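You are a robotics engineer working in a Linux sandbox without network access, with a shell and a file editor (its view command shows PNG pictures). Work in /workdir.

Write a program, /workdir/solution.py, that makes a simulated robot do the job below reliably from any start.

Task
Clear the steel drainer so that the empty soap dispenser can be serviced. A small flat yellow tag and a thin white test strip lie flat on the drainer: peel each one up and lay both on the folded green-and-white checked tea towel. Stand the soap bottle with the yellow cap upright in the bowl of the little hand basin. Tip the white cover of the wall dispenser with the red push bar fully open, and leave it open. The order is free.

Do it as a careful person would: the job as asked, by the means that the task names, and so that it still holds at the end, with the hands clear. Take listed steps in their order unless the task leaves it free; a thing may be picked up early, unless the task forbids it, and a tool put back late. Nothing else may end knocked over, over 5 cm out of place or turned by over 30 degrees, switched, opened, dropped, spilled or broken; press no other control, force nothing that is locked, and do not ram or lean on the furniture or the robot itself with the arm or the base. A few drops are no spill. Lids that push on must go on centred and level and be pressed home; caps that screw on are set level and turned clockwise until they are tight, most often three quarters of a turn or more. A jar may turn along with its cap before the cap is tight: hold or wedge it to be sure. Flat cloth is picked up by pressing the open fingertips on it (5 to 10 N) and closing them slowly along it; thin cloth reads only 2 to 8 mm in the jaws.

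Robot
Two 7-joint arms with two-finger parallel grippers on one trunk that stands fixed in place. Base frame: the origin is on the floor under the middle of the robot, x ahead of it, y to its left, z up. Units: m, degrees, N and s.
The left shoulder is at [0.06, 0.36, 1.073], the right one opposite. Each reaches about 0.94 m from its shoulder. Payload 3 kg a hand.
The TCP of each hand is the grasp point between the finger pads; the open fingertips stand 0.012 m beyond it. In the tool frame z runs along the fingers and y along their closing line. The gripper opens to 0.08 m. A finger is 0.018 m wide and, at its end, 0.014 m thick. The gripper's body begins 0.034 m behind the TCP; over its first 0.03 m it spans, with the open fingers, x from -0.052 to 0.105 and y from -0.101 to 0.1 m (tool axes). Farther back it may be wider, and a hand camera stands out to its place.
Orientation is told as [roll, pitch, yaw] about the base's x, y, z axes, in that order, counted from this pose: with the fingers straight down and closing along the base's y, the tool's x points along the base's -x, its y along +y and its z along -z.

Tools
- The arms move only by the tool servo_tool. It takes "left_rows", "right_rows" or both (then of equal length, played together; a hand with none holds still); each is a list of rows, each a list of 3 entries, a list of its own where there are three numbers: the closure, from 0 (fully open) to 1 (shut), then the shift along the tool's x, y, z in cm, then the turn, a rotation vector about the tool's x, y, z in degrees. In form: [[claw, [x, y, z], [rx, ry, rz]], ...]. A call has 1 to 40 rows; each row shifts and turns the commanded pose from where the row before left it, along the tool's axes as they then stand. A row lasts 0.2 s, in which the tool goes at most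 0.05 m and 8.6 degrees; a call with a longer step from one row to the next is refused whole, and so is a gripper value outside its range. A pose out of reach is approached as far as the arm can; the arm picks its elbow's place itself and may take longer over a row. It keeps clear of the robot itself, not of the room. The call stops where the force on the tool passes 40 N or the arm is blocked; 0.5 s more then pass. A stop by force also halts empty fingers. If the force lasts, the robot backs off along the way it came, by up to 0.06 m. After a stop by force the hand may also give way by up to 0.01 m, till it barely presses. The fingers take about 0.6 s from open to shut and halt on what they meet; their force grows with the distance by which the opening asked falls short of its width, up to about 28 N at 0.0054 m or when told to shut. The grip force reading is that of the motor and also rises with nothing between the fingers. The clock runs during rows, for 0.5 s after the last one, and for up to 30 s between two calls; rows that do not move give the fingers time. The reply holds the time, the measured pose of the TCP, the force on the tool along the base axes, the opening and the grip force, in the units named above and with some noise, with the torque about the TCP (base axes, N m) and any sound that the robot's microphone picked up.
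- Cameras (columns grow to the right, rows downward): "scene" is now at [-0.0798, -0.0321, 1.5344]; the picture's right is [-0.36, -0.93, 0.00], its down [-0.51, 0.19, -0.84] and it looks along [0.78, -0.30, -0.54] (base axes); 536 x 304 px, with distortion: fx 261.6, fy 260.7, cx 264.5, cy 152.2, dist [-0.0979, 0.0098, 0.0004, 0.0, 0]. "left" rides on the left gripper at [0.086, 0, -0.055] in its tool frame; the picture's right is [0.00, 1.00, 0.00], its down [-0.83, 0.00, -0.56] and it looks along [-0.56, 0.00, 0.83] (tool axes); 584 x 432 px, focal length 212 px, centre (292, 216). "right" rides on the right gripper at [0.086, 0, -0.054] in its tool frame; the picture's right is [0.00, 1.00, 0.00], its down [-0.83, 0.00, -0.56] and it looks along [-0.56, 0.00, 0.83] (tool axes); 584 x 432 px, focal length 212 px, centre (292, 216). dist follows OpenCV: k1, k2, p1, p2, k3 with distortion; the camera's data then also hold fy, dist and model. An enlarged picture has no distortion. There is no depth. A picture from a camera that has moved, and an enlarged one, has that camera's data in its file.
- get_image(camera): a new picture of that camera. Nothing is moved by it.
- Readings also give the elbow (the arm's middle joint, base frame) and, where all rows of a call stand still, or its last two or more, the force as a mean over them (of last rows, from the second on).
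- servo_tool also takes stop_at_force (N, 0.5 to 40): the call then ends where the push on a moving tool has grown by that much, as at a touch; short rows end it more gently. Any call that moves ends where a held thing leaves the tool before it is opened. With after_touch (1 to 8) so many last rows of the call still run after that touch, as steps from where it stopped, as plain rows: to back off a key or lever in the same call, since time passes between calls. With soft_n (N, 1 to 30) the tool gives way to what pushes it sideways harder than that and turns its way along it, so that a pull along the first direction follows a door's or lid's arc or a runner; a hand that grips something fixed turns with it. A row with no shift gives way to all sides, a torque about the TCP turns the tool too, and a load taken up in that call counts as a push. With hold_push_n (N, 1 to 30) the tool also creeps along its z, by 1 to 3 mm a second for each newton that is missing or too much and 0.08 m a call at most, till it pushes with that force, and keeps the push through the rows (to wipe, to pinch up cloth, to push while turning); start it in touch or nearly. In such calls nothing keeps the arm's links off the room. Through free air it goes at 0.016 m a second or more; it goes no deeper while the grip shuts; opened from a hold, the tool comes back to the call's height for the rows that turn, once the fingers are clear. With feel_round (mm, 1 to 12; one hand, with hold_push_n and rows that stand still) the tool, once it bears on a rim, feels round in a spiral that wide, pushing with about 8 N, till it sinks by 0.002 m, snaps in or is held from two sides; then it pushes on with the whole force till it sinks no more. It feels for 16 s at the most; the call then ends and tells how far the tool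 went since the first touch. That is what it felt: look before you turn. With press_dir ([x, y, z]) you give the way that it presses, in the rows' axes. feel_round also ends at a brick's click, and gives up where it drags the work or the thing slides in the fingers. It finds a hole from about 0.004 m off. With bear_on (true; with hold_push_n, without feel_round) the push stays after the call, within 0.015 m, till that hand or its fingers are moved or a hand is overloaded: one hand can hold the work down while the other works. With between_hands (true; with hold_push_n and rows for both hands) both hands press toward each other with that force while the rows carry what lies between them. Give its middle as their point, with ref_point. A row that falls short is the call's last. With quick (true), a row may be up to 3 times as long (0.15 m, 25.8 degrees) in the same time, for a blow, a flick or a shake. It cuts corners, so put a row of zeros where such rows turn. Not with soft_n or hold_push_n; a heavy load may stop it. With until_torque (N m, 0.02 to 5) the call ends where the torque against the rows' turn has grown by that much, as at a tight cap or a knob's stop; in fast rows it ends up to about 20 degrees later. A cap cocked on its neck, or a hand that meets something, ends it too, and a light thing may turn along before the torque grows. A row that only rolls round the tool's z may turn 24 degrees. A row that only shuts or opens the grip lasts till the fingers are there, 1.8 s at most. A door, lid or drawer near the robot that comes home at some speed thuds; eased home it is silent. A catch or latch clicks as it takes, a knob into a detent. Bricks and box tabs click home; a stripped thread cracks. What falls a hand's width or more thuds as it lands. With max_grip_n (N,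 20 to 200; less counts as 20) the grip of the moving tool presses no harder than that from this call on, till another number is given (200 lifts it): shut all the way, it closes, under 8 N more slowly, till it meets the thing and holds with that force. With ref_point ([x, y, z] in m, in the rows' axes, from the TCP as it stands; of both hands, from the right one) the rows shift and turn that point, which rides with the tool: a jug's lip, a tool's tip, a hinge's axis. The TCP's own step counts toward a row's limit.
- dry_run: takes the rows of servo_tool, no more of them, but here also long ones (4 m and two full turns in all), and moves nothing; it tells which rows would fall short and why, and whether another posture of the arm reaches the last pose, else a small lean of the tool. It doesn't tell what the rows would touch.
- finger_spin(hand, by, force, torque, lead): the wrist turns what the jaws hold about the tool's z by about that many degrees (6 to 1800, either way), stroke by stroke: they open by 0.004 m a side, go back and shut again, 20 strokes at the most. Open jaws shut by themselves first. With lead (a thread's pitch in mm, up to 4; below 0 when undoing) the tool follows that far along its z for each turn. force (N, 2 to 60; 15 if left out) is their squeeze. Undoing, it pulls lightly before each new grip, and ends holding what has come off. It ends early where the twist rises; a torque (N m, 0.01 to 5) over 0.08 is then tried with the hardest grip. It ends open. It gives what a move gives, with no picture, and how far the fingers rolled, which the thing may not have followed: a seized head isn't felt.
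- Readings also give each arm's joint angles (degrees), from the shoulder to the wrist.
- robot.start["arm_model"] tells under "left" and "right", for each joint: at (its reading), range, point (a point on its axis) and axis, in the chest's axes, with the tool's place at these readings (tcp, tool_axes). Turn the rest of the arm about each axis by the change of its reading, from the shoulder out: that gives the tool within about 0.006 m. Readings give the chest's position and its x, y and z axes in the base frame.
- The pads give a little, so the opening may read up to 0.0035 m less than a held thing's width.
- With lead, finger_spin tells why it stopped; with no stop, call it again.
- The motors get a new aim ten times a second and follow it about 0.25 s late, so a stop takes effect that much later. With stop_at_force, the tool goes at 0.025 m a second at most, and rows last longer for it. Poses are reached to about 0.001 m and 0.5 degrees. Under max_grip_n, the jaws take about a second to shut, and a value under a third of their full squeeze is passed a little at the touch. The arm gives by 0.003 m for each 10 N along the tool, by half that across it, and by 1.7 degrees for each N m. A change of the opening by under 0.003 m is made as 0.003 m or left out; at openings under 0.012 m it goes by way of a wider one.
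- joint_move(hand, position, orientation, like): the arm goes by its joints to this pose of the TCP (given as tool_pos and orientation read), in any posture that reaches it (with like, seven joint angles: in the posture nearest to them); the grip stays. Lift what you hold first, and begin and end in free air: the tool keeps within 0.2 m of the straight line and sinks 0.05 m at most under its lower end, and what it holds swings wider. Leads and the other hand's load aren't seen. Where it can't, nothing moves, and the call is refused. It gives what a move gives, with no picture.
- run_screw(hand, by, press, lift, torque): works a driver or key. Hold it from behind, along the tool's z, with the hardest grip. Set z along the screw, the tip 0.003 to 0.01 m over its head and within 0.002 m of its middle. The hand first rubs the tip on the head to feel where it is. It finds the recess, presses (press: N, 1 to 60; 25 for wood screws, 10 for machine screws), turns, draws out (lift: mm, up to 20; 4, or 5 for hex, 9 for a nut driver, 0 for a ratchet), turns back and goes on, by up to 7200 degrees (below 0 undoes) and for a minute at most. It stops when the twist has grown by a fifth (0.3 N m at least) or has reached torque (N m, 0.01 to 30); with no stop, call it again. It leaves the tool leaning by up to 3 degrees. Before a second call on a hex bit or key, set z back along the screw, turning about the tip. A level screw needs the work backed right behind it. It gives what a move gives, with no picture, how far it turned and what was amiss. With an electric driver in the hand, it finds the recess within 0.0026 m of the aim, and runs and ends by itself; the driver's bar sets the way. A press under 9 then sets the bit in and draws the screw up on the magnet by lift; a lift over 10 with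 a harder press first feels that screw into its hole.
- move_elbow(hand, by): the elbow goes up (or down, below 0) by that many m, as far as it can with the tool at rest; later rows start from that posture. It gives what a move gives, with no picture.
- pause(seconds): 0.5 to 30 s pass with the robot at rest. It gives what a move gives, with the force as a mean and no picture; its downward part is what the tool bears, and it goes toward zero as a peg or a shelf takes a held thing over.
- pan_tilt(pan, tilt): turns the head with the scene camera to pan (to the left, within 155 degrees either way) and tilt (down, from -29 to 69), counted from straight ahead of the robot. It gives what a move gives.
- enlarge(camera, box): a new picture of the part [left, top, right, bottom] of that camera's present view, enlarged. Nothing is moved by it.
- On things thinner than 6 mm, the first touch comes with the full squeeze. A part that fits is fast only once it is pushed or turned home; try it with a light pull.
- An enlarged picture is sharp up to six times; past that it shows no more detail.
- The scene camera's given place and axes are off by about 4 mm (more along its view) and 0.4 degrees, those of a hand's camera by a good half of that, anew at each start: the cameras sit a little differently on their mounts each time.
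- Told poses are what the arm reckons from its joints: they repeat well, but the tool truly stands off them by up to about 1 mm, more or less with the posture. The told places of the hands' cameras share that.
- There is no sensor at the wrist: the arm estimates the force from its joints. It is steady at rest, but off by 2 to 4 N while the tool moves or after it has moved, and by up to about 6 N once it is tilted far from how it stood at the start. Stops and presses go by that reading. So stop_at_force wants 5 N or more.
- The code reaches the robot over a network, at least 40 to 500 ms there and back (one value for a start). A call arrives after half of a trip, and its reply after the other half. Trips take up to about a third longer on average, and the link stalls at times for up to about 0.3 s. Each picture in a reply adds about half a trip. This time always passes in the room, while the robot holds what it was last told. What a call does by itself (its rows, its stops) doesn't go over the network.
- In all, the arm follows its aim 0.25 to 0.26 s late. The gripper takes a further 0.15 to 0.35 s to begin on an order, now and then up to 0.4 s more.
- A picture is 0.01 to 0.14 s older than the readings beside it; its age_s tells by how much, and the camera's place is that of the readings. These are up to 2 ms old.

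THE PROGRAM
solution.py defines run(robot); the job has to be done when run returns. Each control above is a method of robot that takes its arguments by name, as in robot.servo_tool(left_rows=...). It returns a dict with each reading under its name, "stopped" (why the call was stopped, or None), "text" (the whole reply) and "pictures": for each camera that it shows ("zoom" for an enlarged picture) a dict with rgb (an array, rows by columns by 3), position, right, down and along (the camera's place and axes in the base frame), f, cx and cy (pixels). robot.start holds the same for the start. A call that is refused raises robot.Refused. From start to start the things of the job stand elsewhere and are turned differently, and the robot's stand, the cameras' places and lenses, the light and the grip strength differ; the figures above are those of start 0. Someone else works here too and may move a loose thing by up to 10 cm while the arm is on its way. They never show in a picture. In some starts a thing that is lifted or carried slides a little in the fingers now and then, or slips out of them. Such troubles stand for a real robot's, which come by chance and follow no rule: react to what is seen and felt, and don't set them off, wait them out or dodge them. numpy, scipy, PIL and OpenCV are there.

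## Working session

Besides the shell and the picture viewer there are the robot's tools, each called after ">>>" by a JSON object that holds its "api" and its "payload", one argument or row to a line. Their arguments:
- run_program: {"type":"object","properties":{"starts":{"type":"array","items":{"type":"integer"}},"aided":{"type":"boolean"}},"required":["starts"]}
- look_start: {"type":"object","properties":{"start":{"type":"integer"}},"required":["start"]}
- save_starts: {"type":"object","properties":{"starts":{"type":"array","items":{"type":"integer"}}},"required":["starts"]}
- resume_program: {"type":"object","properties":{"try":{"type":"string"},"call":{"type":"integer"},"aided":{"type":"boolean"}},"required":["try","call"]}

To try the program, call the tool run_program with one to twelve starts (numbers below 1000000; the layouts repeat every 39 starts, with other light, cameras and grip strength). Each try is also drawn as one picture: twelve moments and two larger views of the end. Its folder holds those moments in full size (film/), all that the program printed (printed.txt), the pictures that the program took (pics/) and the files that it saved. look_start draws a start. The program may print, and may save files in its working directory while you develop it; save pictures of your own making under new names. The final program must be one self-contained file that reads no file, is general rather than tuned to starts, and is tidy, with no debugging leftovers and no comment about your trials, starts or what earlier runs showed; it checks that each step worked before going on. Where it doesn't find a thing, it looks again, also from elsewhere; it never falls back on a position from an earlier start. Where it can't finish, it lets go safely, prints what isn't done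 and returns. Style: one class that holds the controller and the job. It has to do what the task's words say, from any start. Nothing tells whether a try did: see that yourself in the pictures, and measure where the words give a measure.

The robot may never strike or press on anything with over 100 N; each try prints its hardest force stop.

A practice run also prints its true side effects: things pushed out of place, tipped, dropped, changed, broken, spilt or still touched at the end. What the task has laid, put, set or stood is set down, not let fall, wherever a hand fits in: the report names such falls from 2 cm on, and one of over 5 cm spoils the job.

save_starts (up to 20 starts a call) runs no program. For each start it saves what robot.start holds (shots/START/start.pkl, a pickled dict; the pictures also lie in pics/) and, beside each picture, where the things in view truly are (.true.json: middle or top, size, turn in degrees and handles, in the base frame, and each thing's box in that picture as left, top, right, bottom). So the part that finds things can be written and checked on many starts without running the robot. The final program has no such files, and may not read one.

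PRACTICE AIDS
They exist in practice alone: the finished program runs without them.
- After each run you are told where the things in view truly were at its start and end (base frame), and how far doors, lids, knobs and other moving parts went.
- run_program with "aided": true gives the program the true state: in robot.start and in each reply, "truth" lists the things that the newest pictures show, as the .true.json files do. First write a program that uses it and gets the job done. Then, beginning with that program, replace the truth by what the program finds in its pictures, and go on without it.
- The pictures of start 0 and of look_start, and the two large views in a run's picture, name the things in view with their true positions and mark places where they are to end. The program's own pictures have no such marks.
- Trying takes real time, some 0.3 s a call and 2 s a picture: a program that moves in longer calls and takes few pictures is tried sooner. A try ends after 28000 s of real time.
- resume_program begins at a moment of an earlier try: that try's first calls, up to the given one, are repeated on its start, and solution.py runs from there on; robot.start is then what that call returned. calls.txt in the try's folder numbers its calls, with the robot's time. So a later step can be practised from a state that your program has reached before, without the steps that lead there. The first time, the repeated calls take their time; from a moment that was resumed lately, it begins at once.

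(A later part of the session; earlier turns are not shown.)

>>> {"api": "run_program", "payload": {
  "starts": [4017,4019,4020,4022,4023,4025,4027,4029,4030,4032,4034,4035],
  "aided": false
}}

```text
start 4017: the program ran to its end; ended at 239 s after 171 calls; force stops 0; side effects: none; picture: runs/083_start4017/film.png
truly, at the start (base frame, m): plastic code tag middle [0.655, 0.122, 0.913], turned -78.0 degrees; folded tea towel middle [0.759, -0.03, 0.92], turned -62.0 degrees; sanitiser test stick middle [0.767, 0.256, 0.914], turned 136.0 degrees; hand soap refill middle [0.849, -0.209, 0.984], turned -58.0 degrees; hand basin top [0.552, -0.534, 0.78], turned -135.0 degrees; hand soap dispenser cover middle [0.686, -0.556, 1.306], turned to 0.0 degrees (shut 0.0, open 85.0)
truly, at the end (base frame, m): plastic code tag middle [0.714, -0.03, 0.93], turned -75.0 degrees; folded tea towel middle [0.759, -0.03, 0.92], turned -62.0 degrees; sanitiser test stick middle [0.781, -0.018, 0.931], turned 134.0 degrees; hand soap refill middle [0.531, -0.548, 0.852], turned -93.0 degrees; hand soap dispenser cover middle [0.659, -0.529, 1.448], turned to 85.0 degrees (shut 0.0, open 85.0); hand soap push bar middle [0.568, -0.438, 1.474], slid to -0.0 (shut 0.0, open 0.012)
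truly, parts that move: hand soap dispenser cover turns from 0 (shut) to 85 (open) degrees: 0 at the start, 0 to 85 on the way, 85 at the end; hand soap push bar slides from 0 (shut) to 12 (open) mm: -0 at the start, -0 to -0 on the way, -0 at the end; hand sanitiser dispenser cover turns from 0 (shut) to 85 (open) degrees: 0 at the start, 0 to 0 on the way, 0 at the end; hand sanitiser push bar slides from 0 (shut) to 12 (open) mm: -0 at the start, -0 to -0 on the way, -0 at the end; right door of the right wall cupboard slides from 0 (shut) to 380 (open) mm: 0 at the start, 0 to 0 on the way, 0 at the end
The job is done.

start 4019: the program ran to its end; ended at 297 s after 184 calls; force stops 0; side effects: none; picture: runs/083_start4019/film.png
truly, at the start (base frame, m): plastic code tag middle [0.146, 0.683, 0.913], turned -124.0 degrees; folded tea towel middle [0.265, 1.067, 0.92], turned -92.0 degrees; sanitiser test stick middle [0.124, 0.783, 0.914], turned -136.0 degrees; hand soap refill middle [0.276, 0.754, 0.984], turned 32.0 degrees; hand basin top [0.675, 0.623, 0.78], turned -45.0 degrees; hand soap dispenser cover middle [0.698, 0.757, 1.306], turned to 0.0 degrees (shut 0.0, open 85.0); right door of the right wall cupboard middle [0.121, 0.902, 1.834], slid to 0.0 (shut 0.0, open 0.38)
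truly, at the end (base frame, m): plastic code tag middle [0.276, 1.033, 0.93], turned -169.0 degrees; folded tea towel middle [0.265, 1.067, 0.92], turned -92.0 degrees; sanitiser test stick middle [0.26, 1.093, 0.931], turned -152.0 degrees; hand soap refill middle [0.691, 0.602, 0.852], turned -4.0 degrees; hand soap dispenser cover middle [0.67, 0.73, 1.448], turned to 85.0 degrees (shut 0.0, open 85.0)
truly, parts that move: hand soap dispenser cover turns from 0 (shut) to 85 (open) degrees: 0 at the start, 0 to 85 on the way, 85 at the end; right door of the right wall cupboard slides from 0 (shut) to 380 (open) mm: 0 at the start, 0 to 0 on the way, 0 at the end; towel dispenser cover turns from 0 (shut) to 54 (open) degrees: 0 at the start, 0 to 0 on the way, 0 at the end; hand soap push bar slides from 0 (shut) to 12 (open) mm: -0 at the start, -0 to -0 on the way, -0 at the end; hand sanitiser dispenser cover turns from 0 (shut) to 85 (open) degrees: 0 at the start, 0 to 0 on the way, 0 at the end; hand sanitiser push bar slides from 0 (shut) to 12 (open) mm: -0 at the start, -0 to -0 on the way, -0 at the end; valve plunger slides from 0 (shut) to 5 (open) mm: -0 at the start, -0 to -0 on the way, -0 at the end
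The job is done.

start 4020: the program ran to its end; ended at 271 s after 175 calls; force stops 0; side effects: none; picture: runs/083_start4020/film.png
truly, at the start (base frame, m): plastic code tag middle [0.672, -0.284, 0.913], turned -133.0 degrees; folded tea towel middle [0.851, 0.052, 0.92], turned -86.0 degrees; sanitiser test stick middle [0.701, -0.007, 0.914], turned -51.0 degrees; hand soap refill middle [0.753, -0.218, 0.984], turned -106.0 degrees; hand basin top [0.482, -0.675, 0.78], turned -135.0 degrees; hand soap dispenser cover middle [0.616, -0.698, 1.306], turned to 0.0 degrees (shut 0.0, open 85.0)
truly, at the end (base frame, m): plastic code tag middle [0.825, 0.018, 0.93], turned 3.0 degrees; folded tea towel middle [0.851, 0.052, 0.92], turned -86.0 degrees; sanitiser test stick middle [0.845, 0.076, 0.931], turned -30.0 degrees; hand soap refill middle [0.463, -0.693, 0.852], turned -141.0 degrees; hand basin top [0.482, -0.675, 0.78], turned -135.0 degrees; hand soap dispenser cover middle [0.588, -0.67, 1.448], turned to 85.0 degrees (shut 0.0, open 85.0); hand soap push bar middle [0.498, -0.58, 1.475], slid to -0.0 (shut 0.0, open 0.012)
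truly, parts that move: hand soap dispenser cover turns from 0 (shut) to 85 (open) degrees: 0 at the start, 0 to 85 on the way, 85 at the end; hand soap push bar slides from 0 (shut) to 12 (open) mm: -0 at the start, -0 to -0 on the way, -0 at the end; hand sanitiser dispenser cover turns from 0 (shut) to 85 (open) degrees: 0 at the start, 0 to 0 on the way, 0 at the end; hand sanitiser push bar slides from 0 (shut) to 12 (open) mm: -0 at the start, -0 to -0 on the way, -0 at the end; right door of the right wall cupboard slides from 0 (shut) to 380 (open) mm: 0 at the start, 0 to 0 on the way, 0 at the end
The job is done.

start 4022: the program ran to its end; ended at 297 s after 197 calls; force stops 0; side effects: none; picture: runs/083_start4022/film.png
truly, at the start (base frame, m): plastic code tag middle [0.547, -0.231, 0.913], turned 87.0 degrees; folded tea towel middle [0.965, -0.247, 0.92], turned -9.0 degrees; sanitiser test stick middle [0.775, 0.004, 0.914], turned -134.0 degrees; hand soap refill middle [0.806, -0.489, 0.984], turned 44.0 degrees; hand soap dispenser cover middle [0.757, -0.768, 1.306], turned to 0.0 degrees (shut 0.0, open 85.0)
truly, at the end (base frame, m): plastic code tag middle [0.937, -0.288, 0.93], turned 169.0 degrees; folded tea towel middle [0.965, -0.247, 0.92], turned -10.0 degrees; sanitiser test stick middle [0.964, -0.222, 0.931], turned -160.0 degrees; hand soap refill middle [0.603, -0.763, 0.852], turned 11.0 degrees; hand soap dispenser cover middle [0.73, -0.741, 1.448], turned to 85.0 degrees (shut 0.0, open 85.0)
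truly, parts that move: hand soap dispenser cover turns from 0 (shut) to 85 (open) degrees: 0 at the start, 0 to 85 on the way, 85 at the end; hand soap push bar slides from 0 (shut) to 12 (open) mm: -0 at the start, -0 to -0 on the way, -0 at the end; hand sanitiser dispenser cover turns from 0 (shut) to 85 (open) degrees: 0 at the start, 0 to 0 on the way, 0 at the end; hand sanitiser push bar slides from 0 (shut) to 12 (open) mm: -0 at the start, -0 to -0 on the way, -0 at the end
Trouble: the bottle is not in the fingers.
The job is done.

start 4023: the program ran to its end; ended at 256 s after 170 calls; force stops 0; side effects: none; picture: runs/083_start4023/film.png
truly, at the start (base frame, m): plastic code tag middle [0.788, -0.054, 0.913], turned 90.0 degrees; folded tea towel middle [0.881, 0.327, 0.92], turned 86.0 degrees; sanitiser test stick middle [0.626, 0.18, 0.914], turned 42.0 degrees; hand soap refill middle [0.683, 0.034, 0.984], turned 34.0 degrees; hand basin top [0.623, -0.463, 0.78], turned -135.0 degrees; hand soap dispenser cover middle [0.757, -0.485, 1.306], turned to 0.0 degrees (shut 0.0, open 85.0)
truly, at the end (base frame, m): plastic code tag middle [0.862, 0.313, 0.93], turned 115.0 degrees; folded tea towel middle [0.881, 0.327, 0.92], turned 86.0 degrees; sanitiser test stick middle [0.894, 0.375, 0.931], turned -4.0 degrees; hand soap refill middle [0.604, -0.48, 0.852], turned -2.0 degrees; hand soap dispenser cover middle [0.73, -0.458, 1.448], turned to 85.0 degrees (shut 0.0, open 85.0); hand soap push bar middle [0.639, -0.367, 1.475], slid to -0.0 (shut 0.0, open 0.012)
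truly, parts that move: hand soap dispenser cover turns from 0 (shut) to 85 (open) degrees: 0 at the start, 0 to 85 on the way, 85 at the end; hand sanitiser dispenser cover turns from 0 (shut) to 85 (open) degrees: 0 at the start, 0 to 0 on the way, 0 at the end; hand soap push bar slides from 0 (shut) to 12 (open) mm: -0 at the start, -0 to -0 on the way, -0 at the end; hand sanitiser push bar slides from 0 (shut) to 12 (open) mm: -0 at the start, -0 to -0 on the way, -0 at the end
The job is done.

start 4025: the program ran to its end; ended at 273 s after 182 calls; force stops 0; side effects: none; picture: runs/083_start4025/film.png
truly, at the start (base frame, m): plastic code tag middle [0.489, -0.092, 0.913], turned -79.0 degrees; folded tea towel middle [0.703, -0.24, 0.92], turned -124.0 degrees; sanitiser test stick middle [0.467, 0.049, 0.914], turned -147.0 degrees; hand soap refill middle [0.529, -0.291, 0.984], turned -138.0 degrees; hand basin top [0.411, -0.605, 0.78], turned -135.0 degrees; hand soap dispenser cover middle [0.545, -0.627, 1.306], turned to 0.0 degrees (shut 0.0, open 85.0)
truly, at the end (base frame, m): plastic code tag middle [0.663, -0.235, 0.93], turned -109.0 degrees; folded tea towel middle [0.703, -0.24, 0.92], turned -124.0 degrees; sanitiser test stick middle [0.715, -0.24, 0.931], turned -96.0 degrees; hand soap refill middle [0.388, -0.621, 0.852], turned -173.0 degrees; hand basin top [0.411, -0.605, 0.78], turned -135.0 degrees; hand soap dispenser cover middle [0.518, -0.6, 1.448], turned to 85.0 degrees (shut 0.0, open 85.0); hand soap push bar middle [0.427, -0.509, 1.475], slid to -0.0 (shut 0.0, open 0.012); towel dispenser cover middle [0.449, -0.557, 1.812], turned to 0.0 degrees (shut 0.0, open 54.0)
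truly, parts that move: hand soap dispenser cover turns from 0 (shut) to 85 (open) degrees: 0 at the start, 0 to 85 on the way, 85 at the end; hand soap push bar slides from 0 (shut) to 12 (open) mm: -0 at the start, -0 to -0 on the way, -0 at the end; hand sanitiser dispenser cover turns from 0 (shut) to 85 (open) degrees: 0 at the start, 0 to 0 on the way, 0 at the end; hand sanitiser push bar slides from 0 (shut) to 12 (open) mm: -0 at the start, -0 to -0 on the way, -0 at the end; towel dispenser cover turns from 0 (shut) to 54 (open) degrees: 0 at the start, 0 to 0 on the way, 0 at the end
Trouble: the tag is not in the fingers.
The job is done.

start 4027: the program ran to its end; ended at 245 s after 166 calls; force stops 0; side effects: none; picture: runs/083_start4027/film.png
truly, at the start (base frame, m): plastic code tag middle [0.321, -0.002, 0.913], turned -65.0 degrees; folded tea towel middle [0.514, 0.377, 0.92], turned 124.0 degrees; sanitiser test stick middle [0.402, 0.056, 0.914], turned -108.0 degrees; hand soap refill middle [0.649, 0.022, 0.984], turned -7.0 degrees; hand soap dispenser cover middle [0.879, -0.308, 1.306], turned to 0.0 degrees (shut 0.0, open 85.0)
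truly, at the end (base frame, m): plastic code tag middle [0.56, 0.382, 0.93], turned -72.0 degrees; folded tea towel middle [0.514, 0.377, 0.92], turned 124.0 degrees; sanitiser test stick middle [0.501, 0.372, 0.931], turned -90.0 degrees; hand soap refill middle [0.765, -0.414, 0.852], turned -46.0 degrees; hand soap dispenser cover middle [0.84, -0.308, 1.448], turned to 85.0 degrees (shut 0.0, open 85.0); hand soap push bar middle [0.712, -0.308, 1.475], slid to -0.0 (shut 0.0, open 0.012)
truly, parts that move: hand soap dispenser cover turns from 0 (shut) to 85 (open) degrees: 0 at the start, 0 to 85 on the way, 85 at the end; hand sanitiser dispenser cover turns from 0 (shut) to 85 (open) degrees: 0 at the start, 0 to 0 on the way, 0 at the end; hand soap push bar slides from 0 (shut) to 12 (open) mm: -0 at the start, -0 to -0 on the way, -0 at the end; hand sanitiser push bar slides from 0 (shut) to 12 (open) mm: -0 at the start, -0 to -0 on the way, -0 at the end
The job is done.

start 4029: the program ran to its end; ended at 327 s after 169 calls; force stops 0; side effects: none; picture: runs/083_start4029/film.png
truly, at the start (base frame, m): plastic code tag middle [0.66, 0.079, 0.913], turned -9.0 degrees; folded tea towel middle [0.514, 0.538, 0.92], turned -33.0 degrees; sanitiser test stick middle [0.447, 0.277, 0.914], turned 109.0 degrees; hand soap refill middle [0.592, 0.203, 0.984], turned 29.0 degrees; hand soap dispenser cover middle [0.929, -0.158, 1.306], turned to 0.0 degrees (shut 0.0, open 85.0)
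truly, at the end (base frame, m): plastic code tag middle [0.51, 0.493, 0.93], turned -18.0 degrees; folded tea towel middle [0.514, 0.538, 0.92], turned -33.0 degrees; sanitiser test stick middle [0.522, 0.548, 0.931], turned 177.0 degrees; hand soap refill middle [0.814, -0.266, 0.852], turned -5.0 degrees; hand soap dispenser cover middle [0.89, -0.158, 1.448], turned to 85.0 degrees (shut 0.0, open 85.0); hand soap push bar middle [0.762, -0.158, 1.474], slid to -0.0 (shut 0.0, open 0.012)
truly, parts that move: hand soap dispenser cover turns from 0 (shut) to 85 (open) degrees: 0 at the start, 0 to 85 on the way, 85 at the end; hand soap push bar slides from 0 (shut) to 12 (open) mm: -0 at the start, -0 to -0 on the way, -0 at the end; hand sanitiser dispenser cover turns from 0 (shut) to 85 (open) degrees: 0 at the start, 0 to 0 on the way, 0 at the end; hand sanitiser push bar slides from 0 (shut) to 12 (open) mm: -0 at the start, -0 to -0 on the way, -0 at the end; towel dispenser cover turns from 0 (shut) to 54 (open) degrees: 0 at the start, 0 to 0 on the way, 0 at the end; right door of the right wall cupboard slides from 0 (shut) to 380 (open) mm: 0 at the start, 0 to 0 on the way, 0 at the end; upper linen drawer slides from 0 (shut) to 336 (open) mm: 0 at the start, 0 to 0 on the way, 0 at the end
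The job is done.

start 4030: the program ran to its end; ended at 330 s after 223 calls; force stops 0; side effects: none; picture: runs/083_start4030/film.png
truly, at the start (base frame, m): plastic code tag middle [0.359, 0.038, 0.913], turned 55.0 degrees; folded tea towel middle [0.672, 0.322, 0.92], turned -2.0 degrees; sanitiser test stick middle [0.346, 0.31, 0.914], turned 179.0 degrees; hand soap refill middle [0.607, 0.134, 0.984], turned 35.0 degrees; hand soap dispenser cover middle [0.879, -0.208, 1.306], turned to 0.0 degrees (shut 0.0, open 85.0)
truly, at the end (base frame, m): plastic code tag middle [0.701, 0.293, 0.93], turned 71.0 degrees; folded tea towel middle [0.672, 0.322, 0.92], turned -2.0 degrees; sanitiser test stick middle [0.648, 0.313, 0.931], turned -123.0 degrees; hand soap refill middle [0.763, -0.314, 0.852], turned 1.0 degrees; hand soap dispenser cover middle [0.84, -0.208, 1.448], turned to 85.0 degrees (shut 0.0, open 85.0); hand soap push bar middle [0.712, -0.208, 1.475], slid to -0.0 (shut 0.0, open 0.012)
truly, parts that move: hand soap dispenser cover turns from 0 (shut) to 85 (open) degrees: 0 at the start, 0 to 85 on the way, 85 at the end; hand soap push bar slides from 0 (shut) to 12 (open) mm: -0 at the start, -0 to -0 on the way, -0 at the end; hand sanitiser dispenser cover turns from 0 (shut) to 85 (open) degrees: 0 at the start, 0 to 0 on the way, 0 at the end; hand sanitiser push bar slides from 0 (shut) to 12 (open) mm: -0 at the start, -0 to -0 on the way, -0 at the end
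Trouble: the tag is not in the fingers.
Trouble: the strip is not in the fingers.
The job is done.

start 4032: the program ran to its end; ended at 283 s after 174 calls; force stops 0; side effects: none; picture: runs/083_start4032/film.png
truly, at the start (base frame, m): plastic code tag middle [0.409, -0.245, 0.913], turned -57.0 degrees; folded tea towel middle [0.817, -0.12, 0.92], turned 167.0 degrees; sanitiser test stick middle [0.359, -0.144, 0.914], turned 90.0 degrees; hand soap refill middle [0.494, -0.033, 0.984], turned 79.0 degrees; hand basin top [0.411, -0.675, 0.78], turned -135.0 degrees; hand soap dispenser cover middle [0.545, -0.698, 1.306], turned to 0.0 degrees (shut 0.0, open 85.0)
truly, at the end (base frame, m): plastic code tag middle [0.786, -0.121, 0.93], turned -89.0 degrees; folded tea towel middle [0.817, -0.12, 0.92], turned 167.0 degrees; sanitiser test stick middle [0.83, -0.069, 0.931], turned 178.0 degrees; hand soap refill middle [0.389, -0.691, 0.852], turned 44.0 degrees; hand basin top [0.411, -0.675, 0.78], turned -135.0 degrees; hand soap dispenser cover middle [0.518, -0.67, 1.448], turned to 85.0 degrees (shut 0.0, open 85.0); hand soap push bar middle [0.427, -0.579, 1.474], slid to -0.0 (shut 0.0, open 0.012)
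truly, parts that move: hand soap dispenser cover turns from 0 (shut) to 85 (open) degrees: 0 at the start, 0 to 85 on the way, 85 at the end; hand soap push bar slides from 0 (shut) to 12 (open) mm: -0 at the start, -0 to -0 on the way, -0 at the end; hand sanitiser dispenser cover turns from 0 (shut) to 85 (open) degrees: 0 at the start, 0 to 0 on the way, 0 at the end; hand sanitiser push bar slides from 0 (shut) to 12 (open) mm: -0 at the start, -0 to -0 on the way, -0 at the end; valve plunger slides from 0 (shut) to 5 (open) mm: -0 at the start, -0 to -0 on the way, -0 at the end; right door of the right wall cupboard slides from 0 (shut) to 380 (open) mm: 0 at the start, 0 to 0 on the way, 0 at the end
The job is done.

start 4034: the program ran to its end; ended at 289 s after 196 calls; force stops 0; side effects: none; picture: runs/083_start4034/film.png
truly, at the start (base frame, m): plastic code tag middle [0.057, 0.775, 0.913], turned -6.0 degrees; folded tea towel middle [0.259, 1.055, 0.92], turned 91.0 degrees; sanitiser test stick middle [0.11, 0.627, 0.914], turned 151.0 degrees; hand soap refill middle [0.306, 0.759, 0.984], turned -127.0 degrees; hand basin top [0.746, 0.623, 0.78], turned -45.0 degrees; hand soap dispenser cover middle [0.768, 0.757, 1.306], turned to 0.0 degrees (shut 0.0, open 85.0); right door of the right wall cupboard middle [0.192, 0.902, 1.834], slid to 0.0 (shut 0.0, open 0.38)
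truly, at the end (base frame, m): plastic code tag middle [0.266, 1.02, 0.93], turned -2.0 degrees; folded tea towel middle [0.259, 1.055, 0.92], turned 91.0 degrees; sanitiser test stick middle [0.265, 1.078, 0.931], turned -149.0 degrees; hand soap refill middle [0.761, 0.602, 0.852], turned -162.0 degrees; hand soap dispenser cover middle [0.741, 0.73, 1.448], turned to 85.0 degrees (shut 0.0, open 85.0)
truly, parts that move: hand soap dispenser cover turns from 0 (shut) to 85 (open) degrees: 0 at the start, 0 to 85 on the way, 85 at the end; right door of the right wall cupboard slides from 0 (shut) to 380 (open) mm: 0 at the start, 0 to 0 on the way, 0 at the end; towel dispenser cover turns from 0 (shut) to 54 (open) degrees: 0 at the start, 0 to 0 on the way, 0 at the end; hand sanitiser dispenser cover turns from 0 (shut) to 85 (open) degrees: 0 at the start, 0 to 0 on the way, 0 at the end; hand sanitiser push bar slides from 0 (shut) to 12 (open) mm: -0 at the start, -0 to -0 on the way, -0 at the end; hand soap push bar slides from 0 (shut) to 12 (open) mm: -0 at the start, -0 to -0 on the way, -0 at the end; valve plunger slides from 0 (shut) to 5 (open) mm: -0 at the start, -0 to -0 on the way, -0 at the end
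The job is done.

start 4035: the program ran to its end; ended at 335 s after 224 calls; force stops 0; side effects: none; picture: runs/083_start4035/film.png
truly, at the start (base frame, m): plastic code tag middle [0.452, 0.53, 0.913], turned -2.0 degrees; folded tea towel middle [0.621, 0.807, 0.92], turned 173.0 degrees; sanitiser test stick middle [0.303, 0.531, 0.914], turned -56.0 degrees; hand soap refill middle [0.68, 0.424, 0.984], turned 72.0 degrees; hand basin top [0.718, 0.063, 0.78], turned -90.0 degrees; hand soap dispenser cover middle [0.829, 0.142, 1.306], turned to 0.0 degrees (shut 0.0, open 85.0); upper linen drawer middle [0.573, -0.54, 1.074], slid to 0.0 (shut 0.0, open 0.336); hand sanitiser push bar middle [0.791, -0.036, 1.18], slid to -0.0 (shut 0.0, open 0.012); hand sanitiser dispenser cover middle [0.829, -0.036, 1.306], turned to 0.0 degrees (shut 0.0, open 85.0)
truly, at the end (base frame, m): plastic code tag middle [0.636, 0.78, 0.93], turned 8.0 degrees; folded tea towel middle [0.621, 0.807, 0.92], turned 173.0 degrees; sanitiser test stick middle [0.623, 0.838, 0.931], turned -156.0 degrees; hand soap refill middle [0.715, 0.036, 0.852], turned 38.0 degrees; hand soap dispenser cover middle [0.79, 0.142, 1.448], turned to 85.0 degrees (shut 0.0, open 85.0); upper linen drawer middle [0.573, -0.54, 1.074], slid to 0.0 (shut 0.0, open 0.336)
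truly, parts that move: hand soap dispenser cover turns from 0 (shut) to 85 (open) degrees: 0 at the start, 0 to 85 on the way, 85 at the end; upper linen drawer slides from 0 (shut) to 336 (open) mm: 0 at the start, 0 to 0 on the way, 0 at the end; hand sanitiser push bar slides from 0 (shut) to 12 (open) mm: -0 at the start, -0 to -0 on the way, -0 at the end; hand sanitiser dispenser cover turns from 0 (shut) to 85 (open) degrees: 0 at the start, 0 to 0 on the way, 0 at the end; hand soap push bar slides from 0 (shut) to 12 (open) mm: -0 at the start, -0 to -0 on the way, -0 at the end; right door of the right wall cupboard slides from 0 (shut) to 380 (open) mm: 0 at the start, 0 to 0 on the way, 0 at the end
Trouble: the hand does not see the strip where it was.
The job is done.
```

```bash
cd /workdir && cmp solution.py dev/final_v9.txt && echo SAME && cat dev/ends.py && python dev/ends.py 083 && ls -la view/e.png && for d in runs/083_*; do echo "$d: $(tr '\n' '|' < $d/printed.txt)"; done; ls runs/083_start4022 runs/083_start4022/film
```

```text
SAME
import sys,glob,cv2,numpy as np
rows=[]
for r in sorted(glob.glob('/workdir/runs/%s_*'%sys.argv[1])):
    z=sorted(glob.glob(r+'/pics/*_zoom.png'))[-5:]
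    ims=[cv2.resize(cv2.imread(f),(190,150),interpolation=cv2.INTER_AREA) for f in (z[0],z[1],z[-1])]
    im=np.hstack(ims); cv2.putText(im,r.split('start')[1],(3,14),0,0.5,(0,255,255),2); rows.append(im)
while len(rows)%2: rows.append(0*rows[0])
cv2.imwrite('/workdir/view/e.png',np.vstack([np.hstack(rows[i:i+2]) for i in range(0,len(rows),2)]))
-rw-r--r-- 1 agent agent 1555756 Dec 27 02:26 view/e.png
runs/083_start4017: The job is done.|
runs/083_start4019: The job is done.|
runs/083_start4020: The job is done.|
runs/083_start4022: Trouble: the bottle is not in the fingers.|The job is done.|
runs/083_start4023: The job is done.|
runs/083_start4025: Trouble: the tag is not in the fingers.|The job is done.|
runs/083_start4027: The job is done.|
runs/083_start4029: The job is done.|
runs/083_start4030: Trouble: the tag is not in the fingers.|Trouble: the strip is not in the fingers.|The job is done.|
runs/083_start4032: The job is done.|
runs/083_start4034: The job is done.|
runs/083_start4035: Trouble: the hand does not see the strip where it was.|The job is done.|
runs/083_start4022:
calls.txt
film
film.png
pics
printed.txt
solution.py

runs/083_start4022/film:
00_0s.png
01_17s.png
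02_34s.png
03_57s.png
04_74s.png
05_95s.png
06_123s.png
07_146s.png
08_174s.png
09_217s.png
10_255s.png
11_297s.png
```

View /workdir/view/e.png

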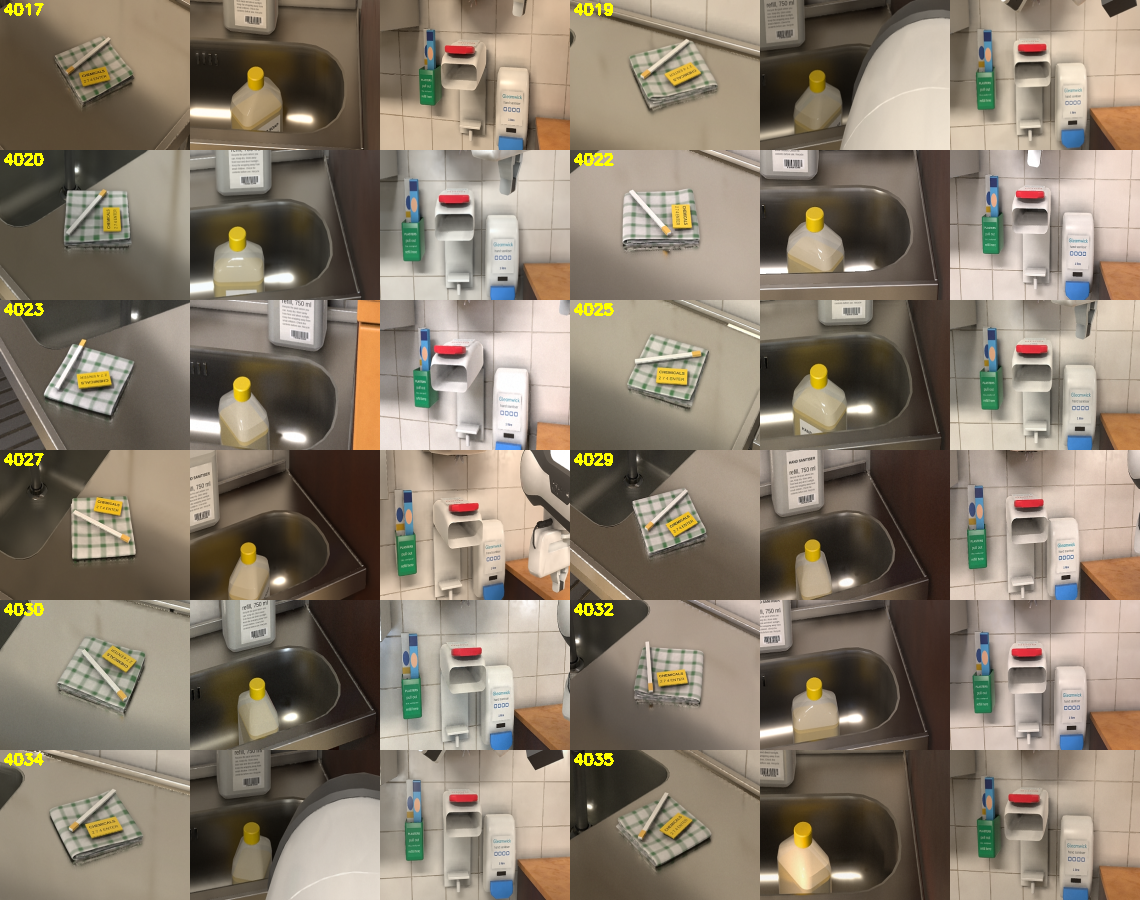

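```bash
cd /workdir && python - <<'E'
import numpy as np
# start: tag(x,y,yaw), towel(x,y,yaw), strip(x,y,yaw) at the end, from the run report
D={4017:((.714,-.03,-75),(.759,-.03,-62),(.781,-.018,134)),
4019:((.276,1.033,-169),(.265,1.067,-92),(.26,1.093,-152)),
4020:((.825,.018,3),(.851,.052,-86),(.845,.076,-30)),
4022:((.937,-.288,169),(.965,-.247,-10),(.964,-.222,-160)),
4023:((.862,.313,115),(.881,.327,86),(.894,.375,-4)),
4025:((.663,-.235,-109),(.703,-.24,-124),(.715,-.24,-96)),
4027:((.56,.382,-72),(.514,.377,124),(.501,.372,-90)),
4029:((.51,.493,-18),(.514,.538,-33),(.522,.548,177)),
4030:((.701,.293,71),(.672,.322,-2),(.648,.313,-123)),
4032:((.786,-.121,-89),(.817,-.12,167),(.83,-.069,178)),
4034:((.266,1.02,-2),(.259,1.055,91),(.265,1.078,-149)),
4035:((.636,.78,8),(.621,.807,173),(.623,.838,-156))}
R=lambda a:np.array([[np.cos(np.radians(a)),-np.sin(np.radians(a))],[np.sin(np.radians(a)),np.cos(np.radians(a))]])
def pts(t,l,w):
    g=np.array([(u,v) for u in np.linspace(-l/2,l/2,81) for v in np.linspace(-w/2,w/2,21)])
    return g@R(t[2]).T+t[:2]
for s,(tag,tw,st) in D.items():
    a,b=pts(tag,.07,.04),pts(st,.16,.01)
    o=lambda p:(np.abs((p-tw[:2])@R(tw[2])).max(1)-.076)
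    gap=np.linalg.norm(a[:,None]-b[None],axis=-1).min()
    print(s,'tag over edge %+.0f mm'%(1e3*o(a).max()),' strip over edge %+.0f mm (%.0f%% on towel)'%(1e3*o(b).max(),100*(o(b)<=0).mean()),' gap %.0f mm'%(1e3*gap))
E
```

```text
4017 tag over edge -9 mm  strip over edge +3 mm (98% on towel)  gap 17 mm
4019 tag over edge -15 mm  strip over edge +2 mm (100% on towel)  gap 26 mm
4020 tag over edge -12 mm  strip over edge -3 mm (100% on towel)  gap 19 mm
4022 tag over edge -10 mm  strip over edge +1 mm (100% on towel)  gap 13 mm
4023 tag over edge -20 mm  strip over edge +14 mm (91% on towel)  gap 19 mm
4025 tag over edge -12 mm  strip over edge +4 mm (98% on towel)  gap 20 mm
4027 tag over edge -6 mm  strip over edge -4 mm (100% on towel)  gap 24 mm
4029 tag over edge -8 mm  strip over edge -3 mm (100% on towel)  gap 22 mm
4030 tag over edge -9 mm  strip over edge +5 mm (98% on towel)  gap 22 mm
4032 tag over edge -18 mm  strip over edge +5 mm (96% on towel)  gap 13 mm
4034 tag over edge -19 mm  strip over edge +2 mm (99% on towel)  gap 9 mm
4035 tag over edge -19 mm  strip over edge +1 mm (100% on towel)  gap 24 mm
```

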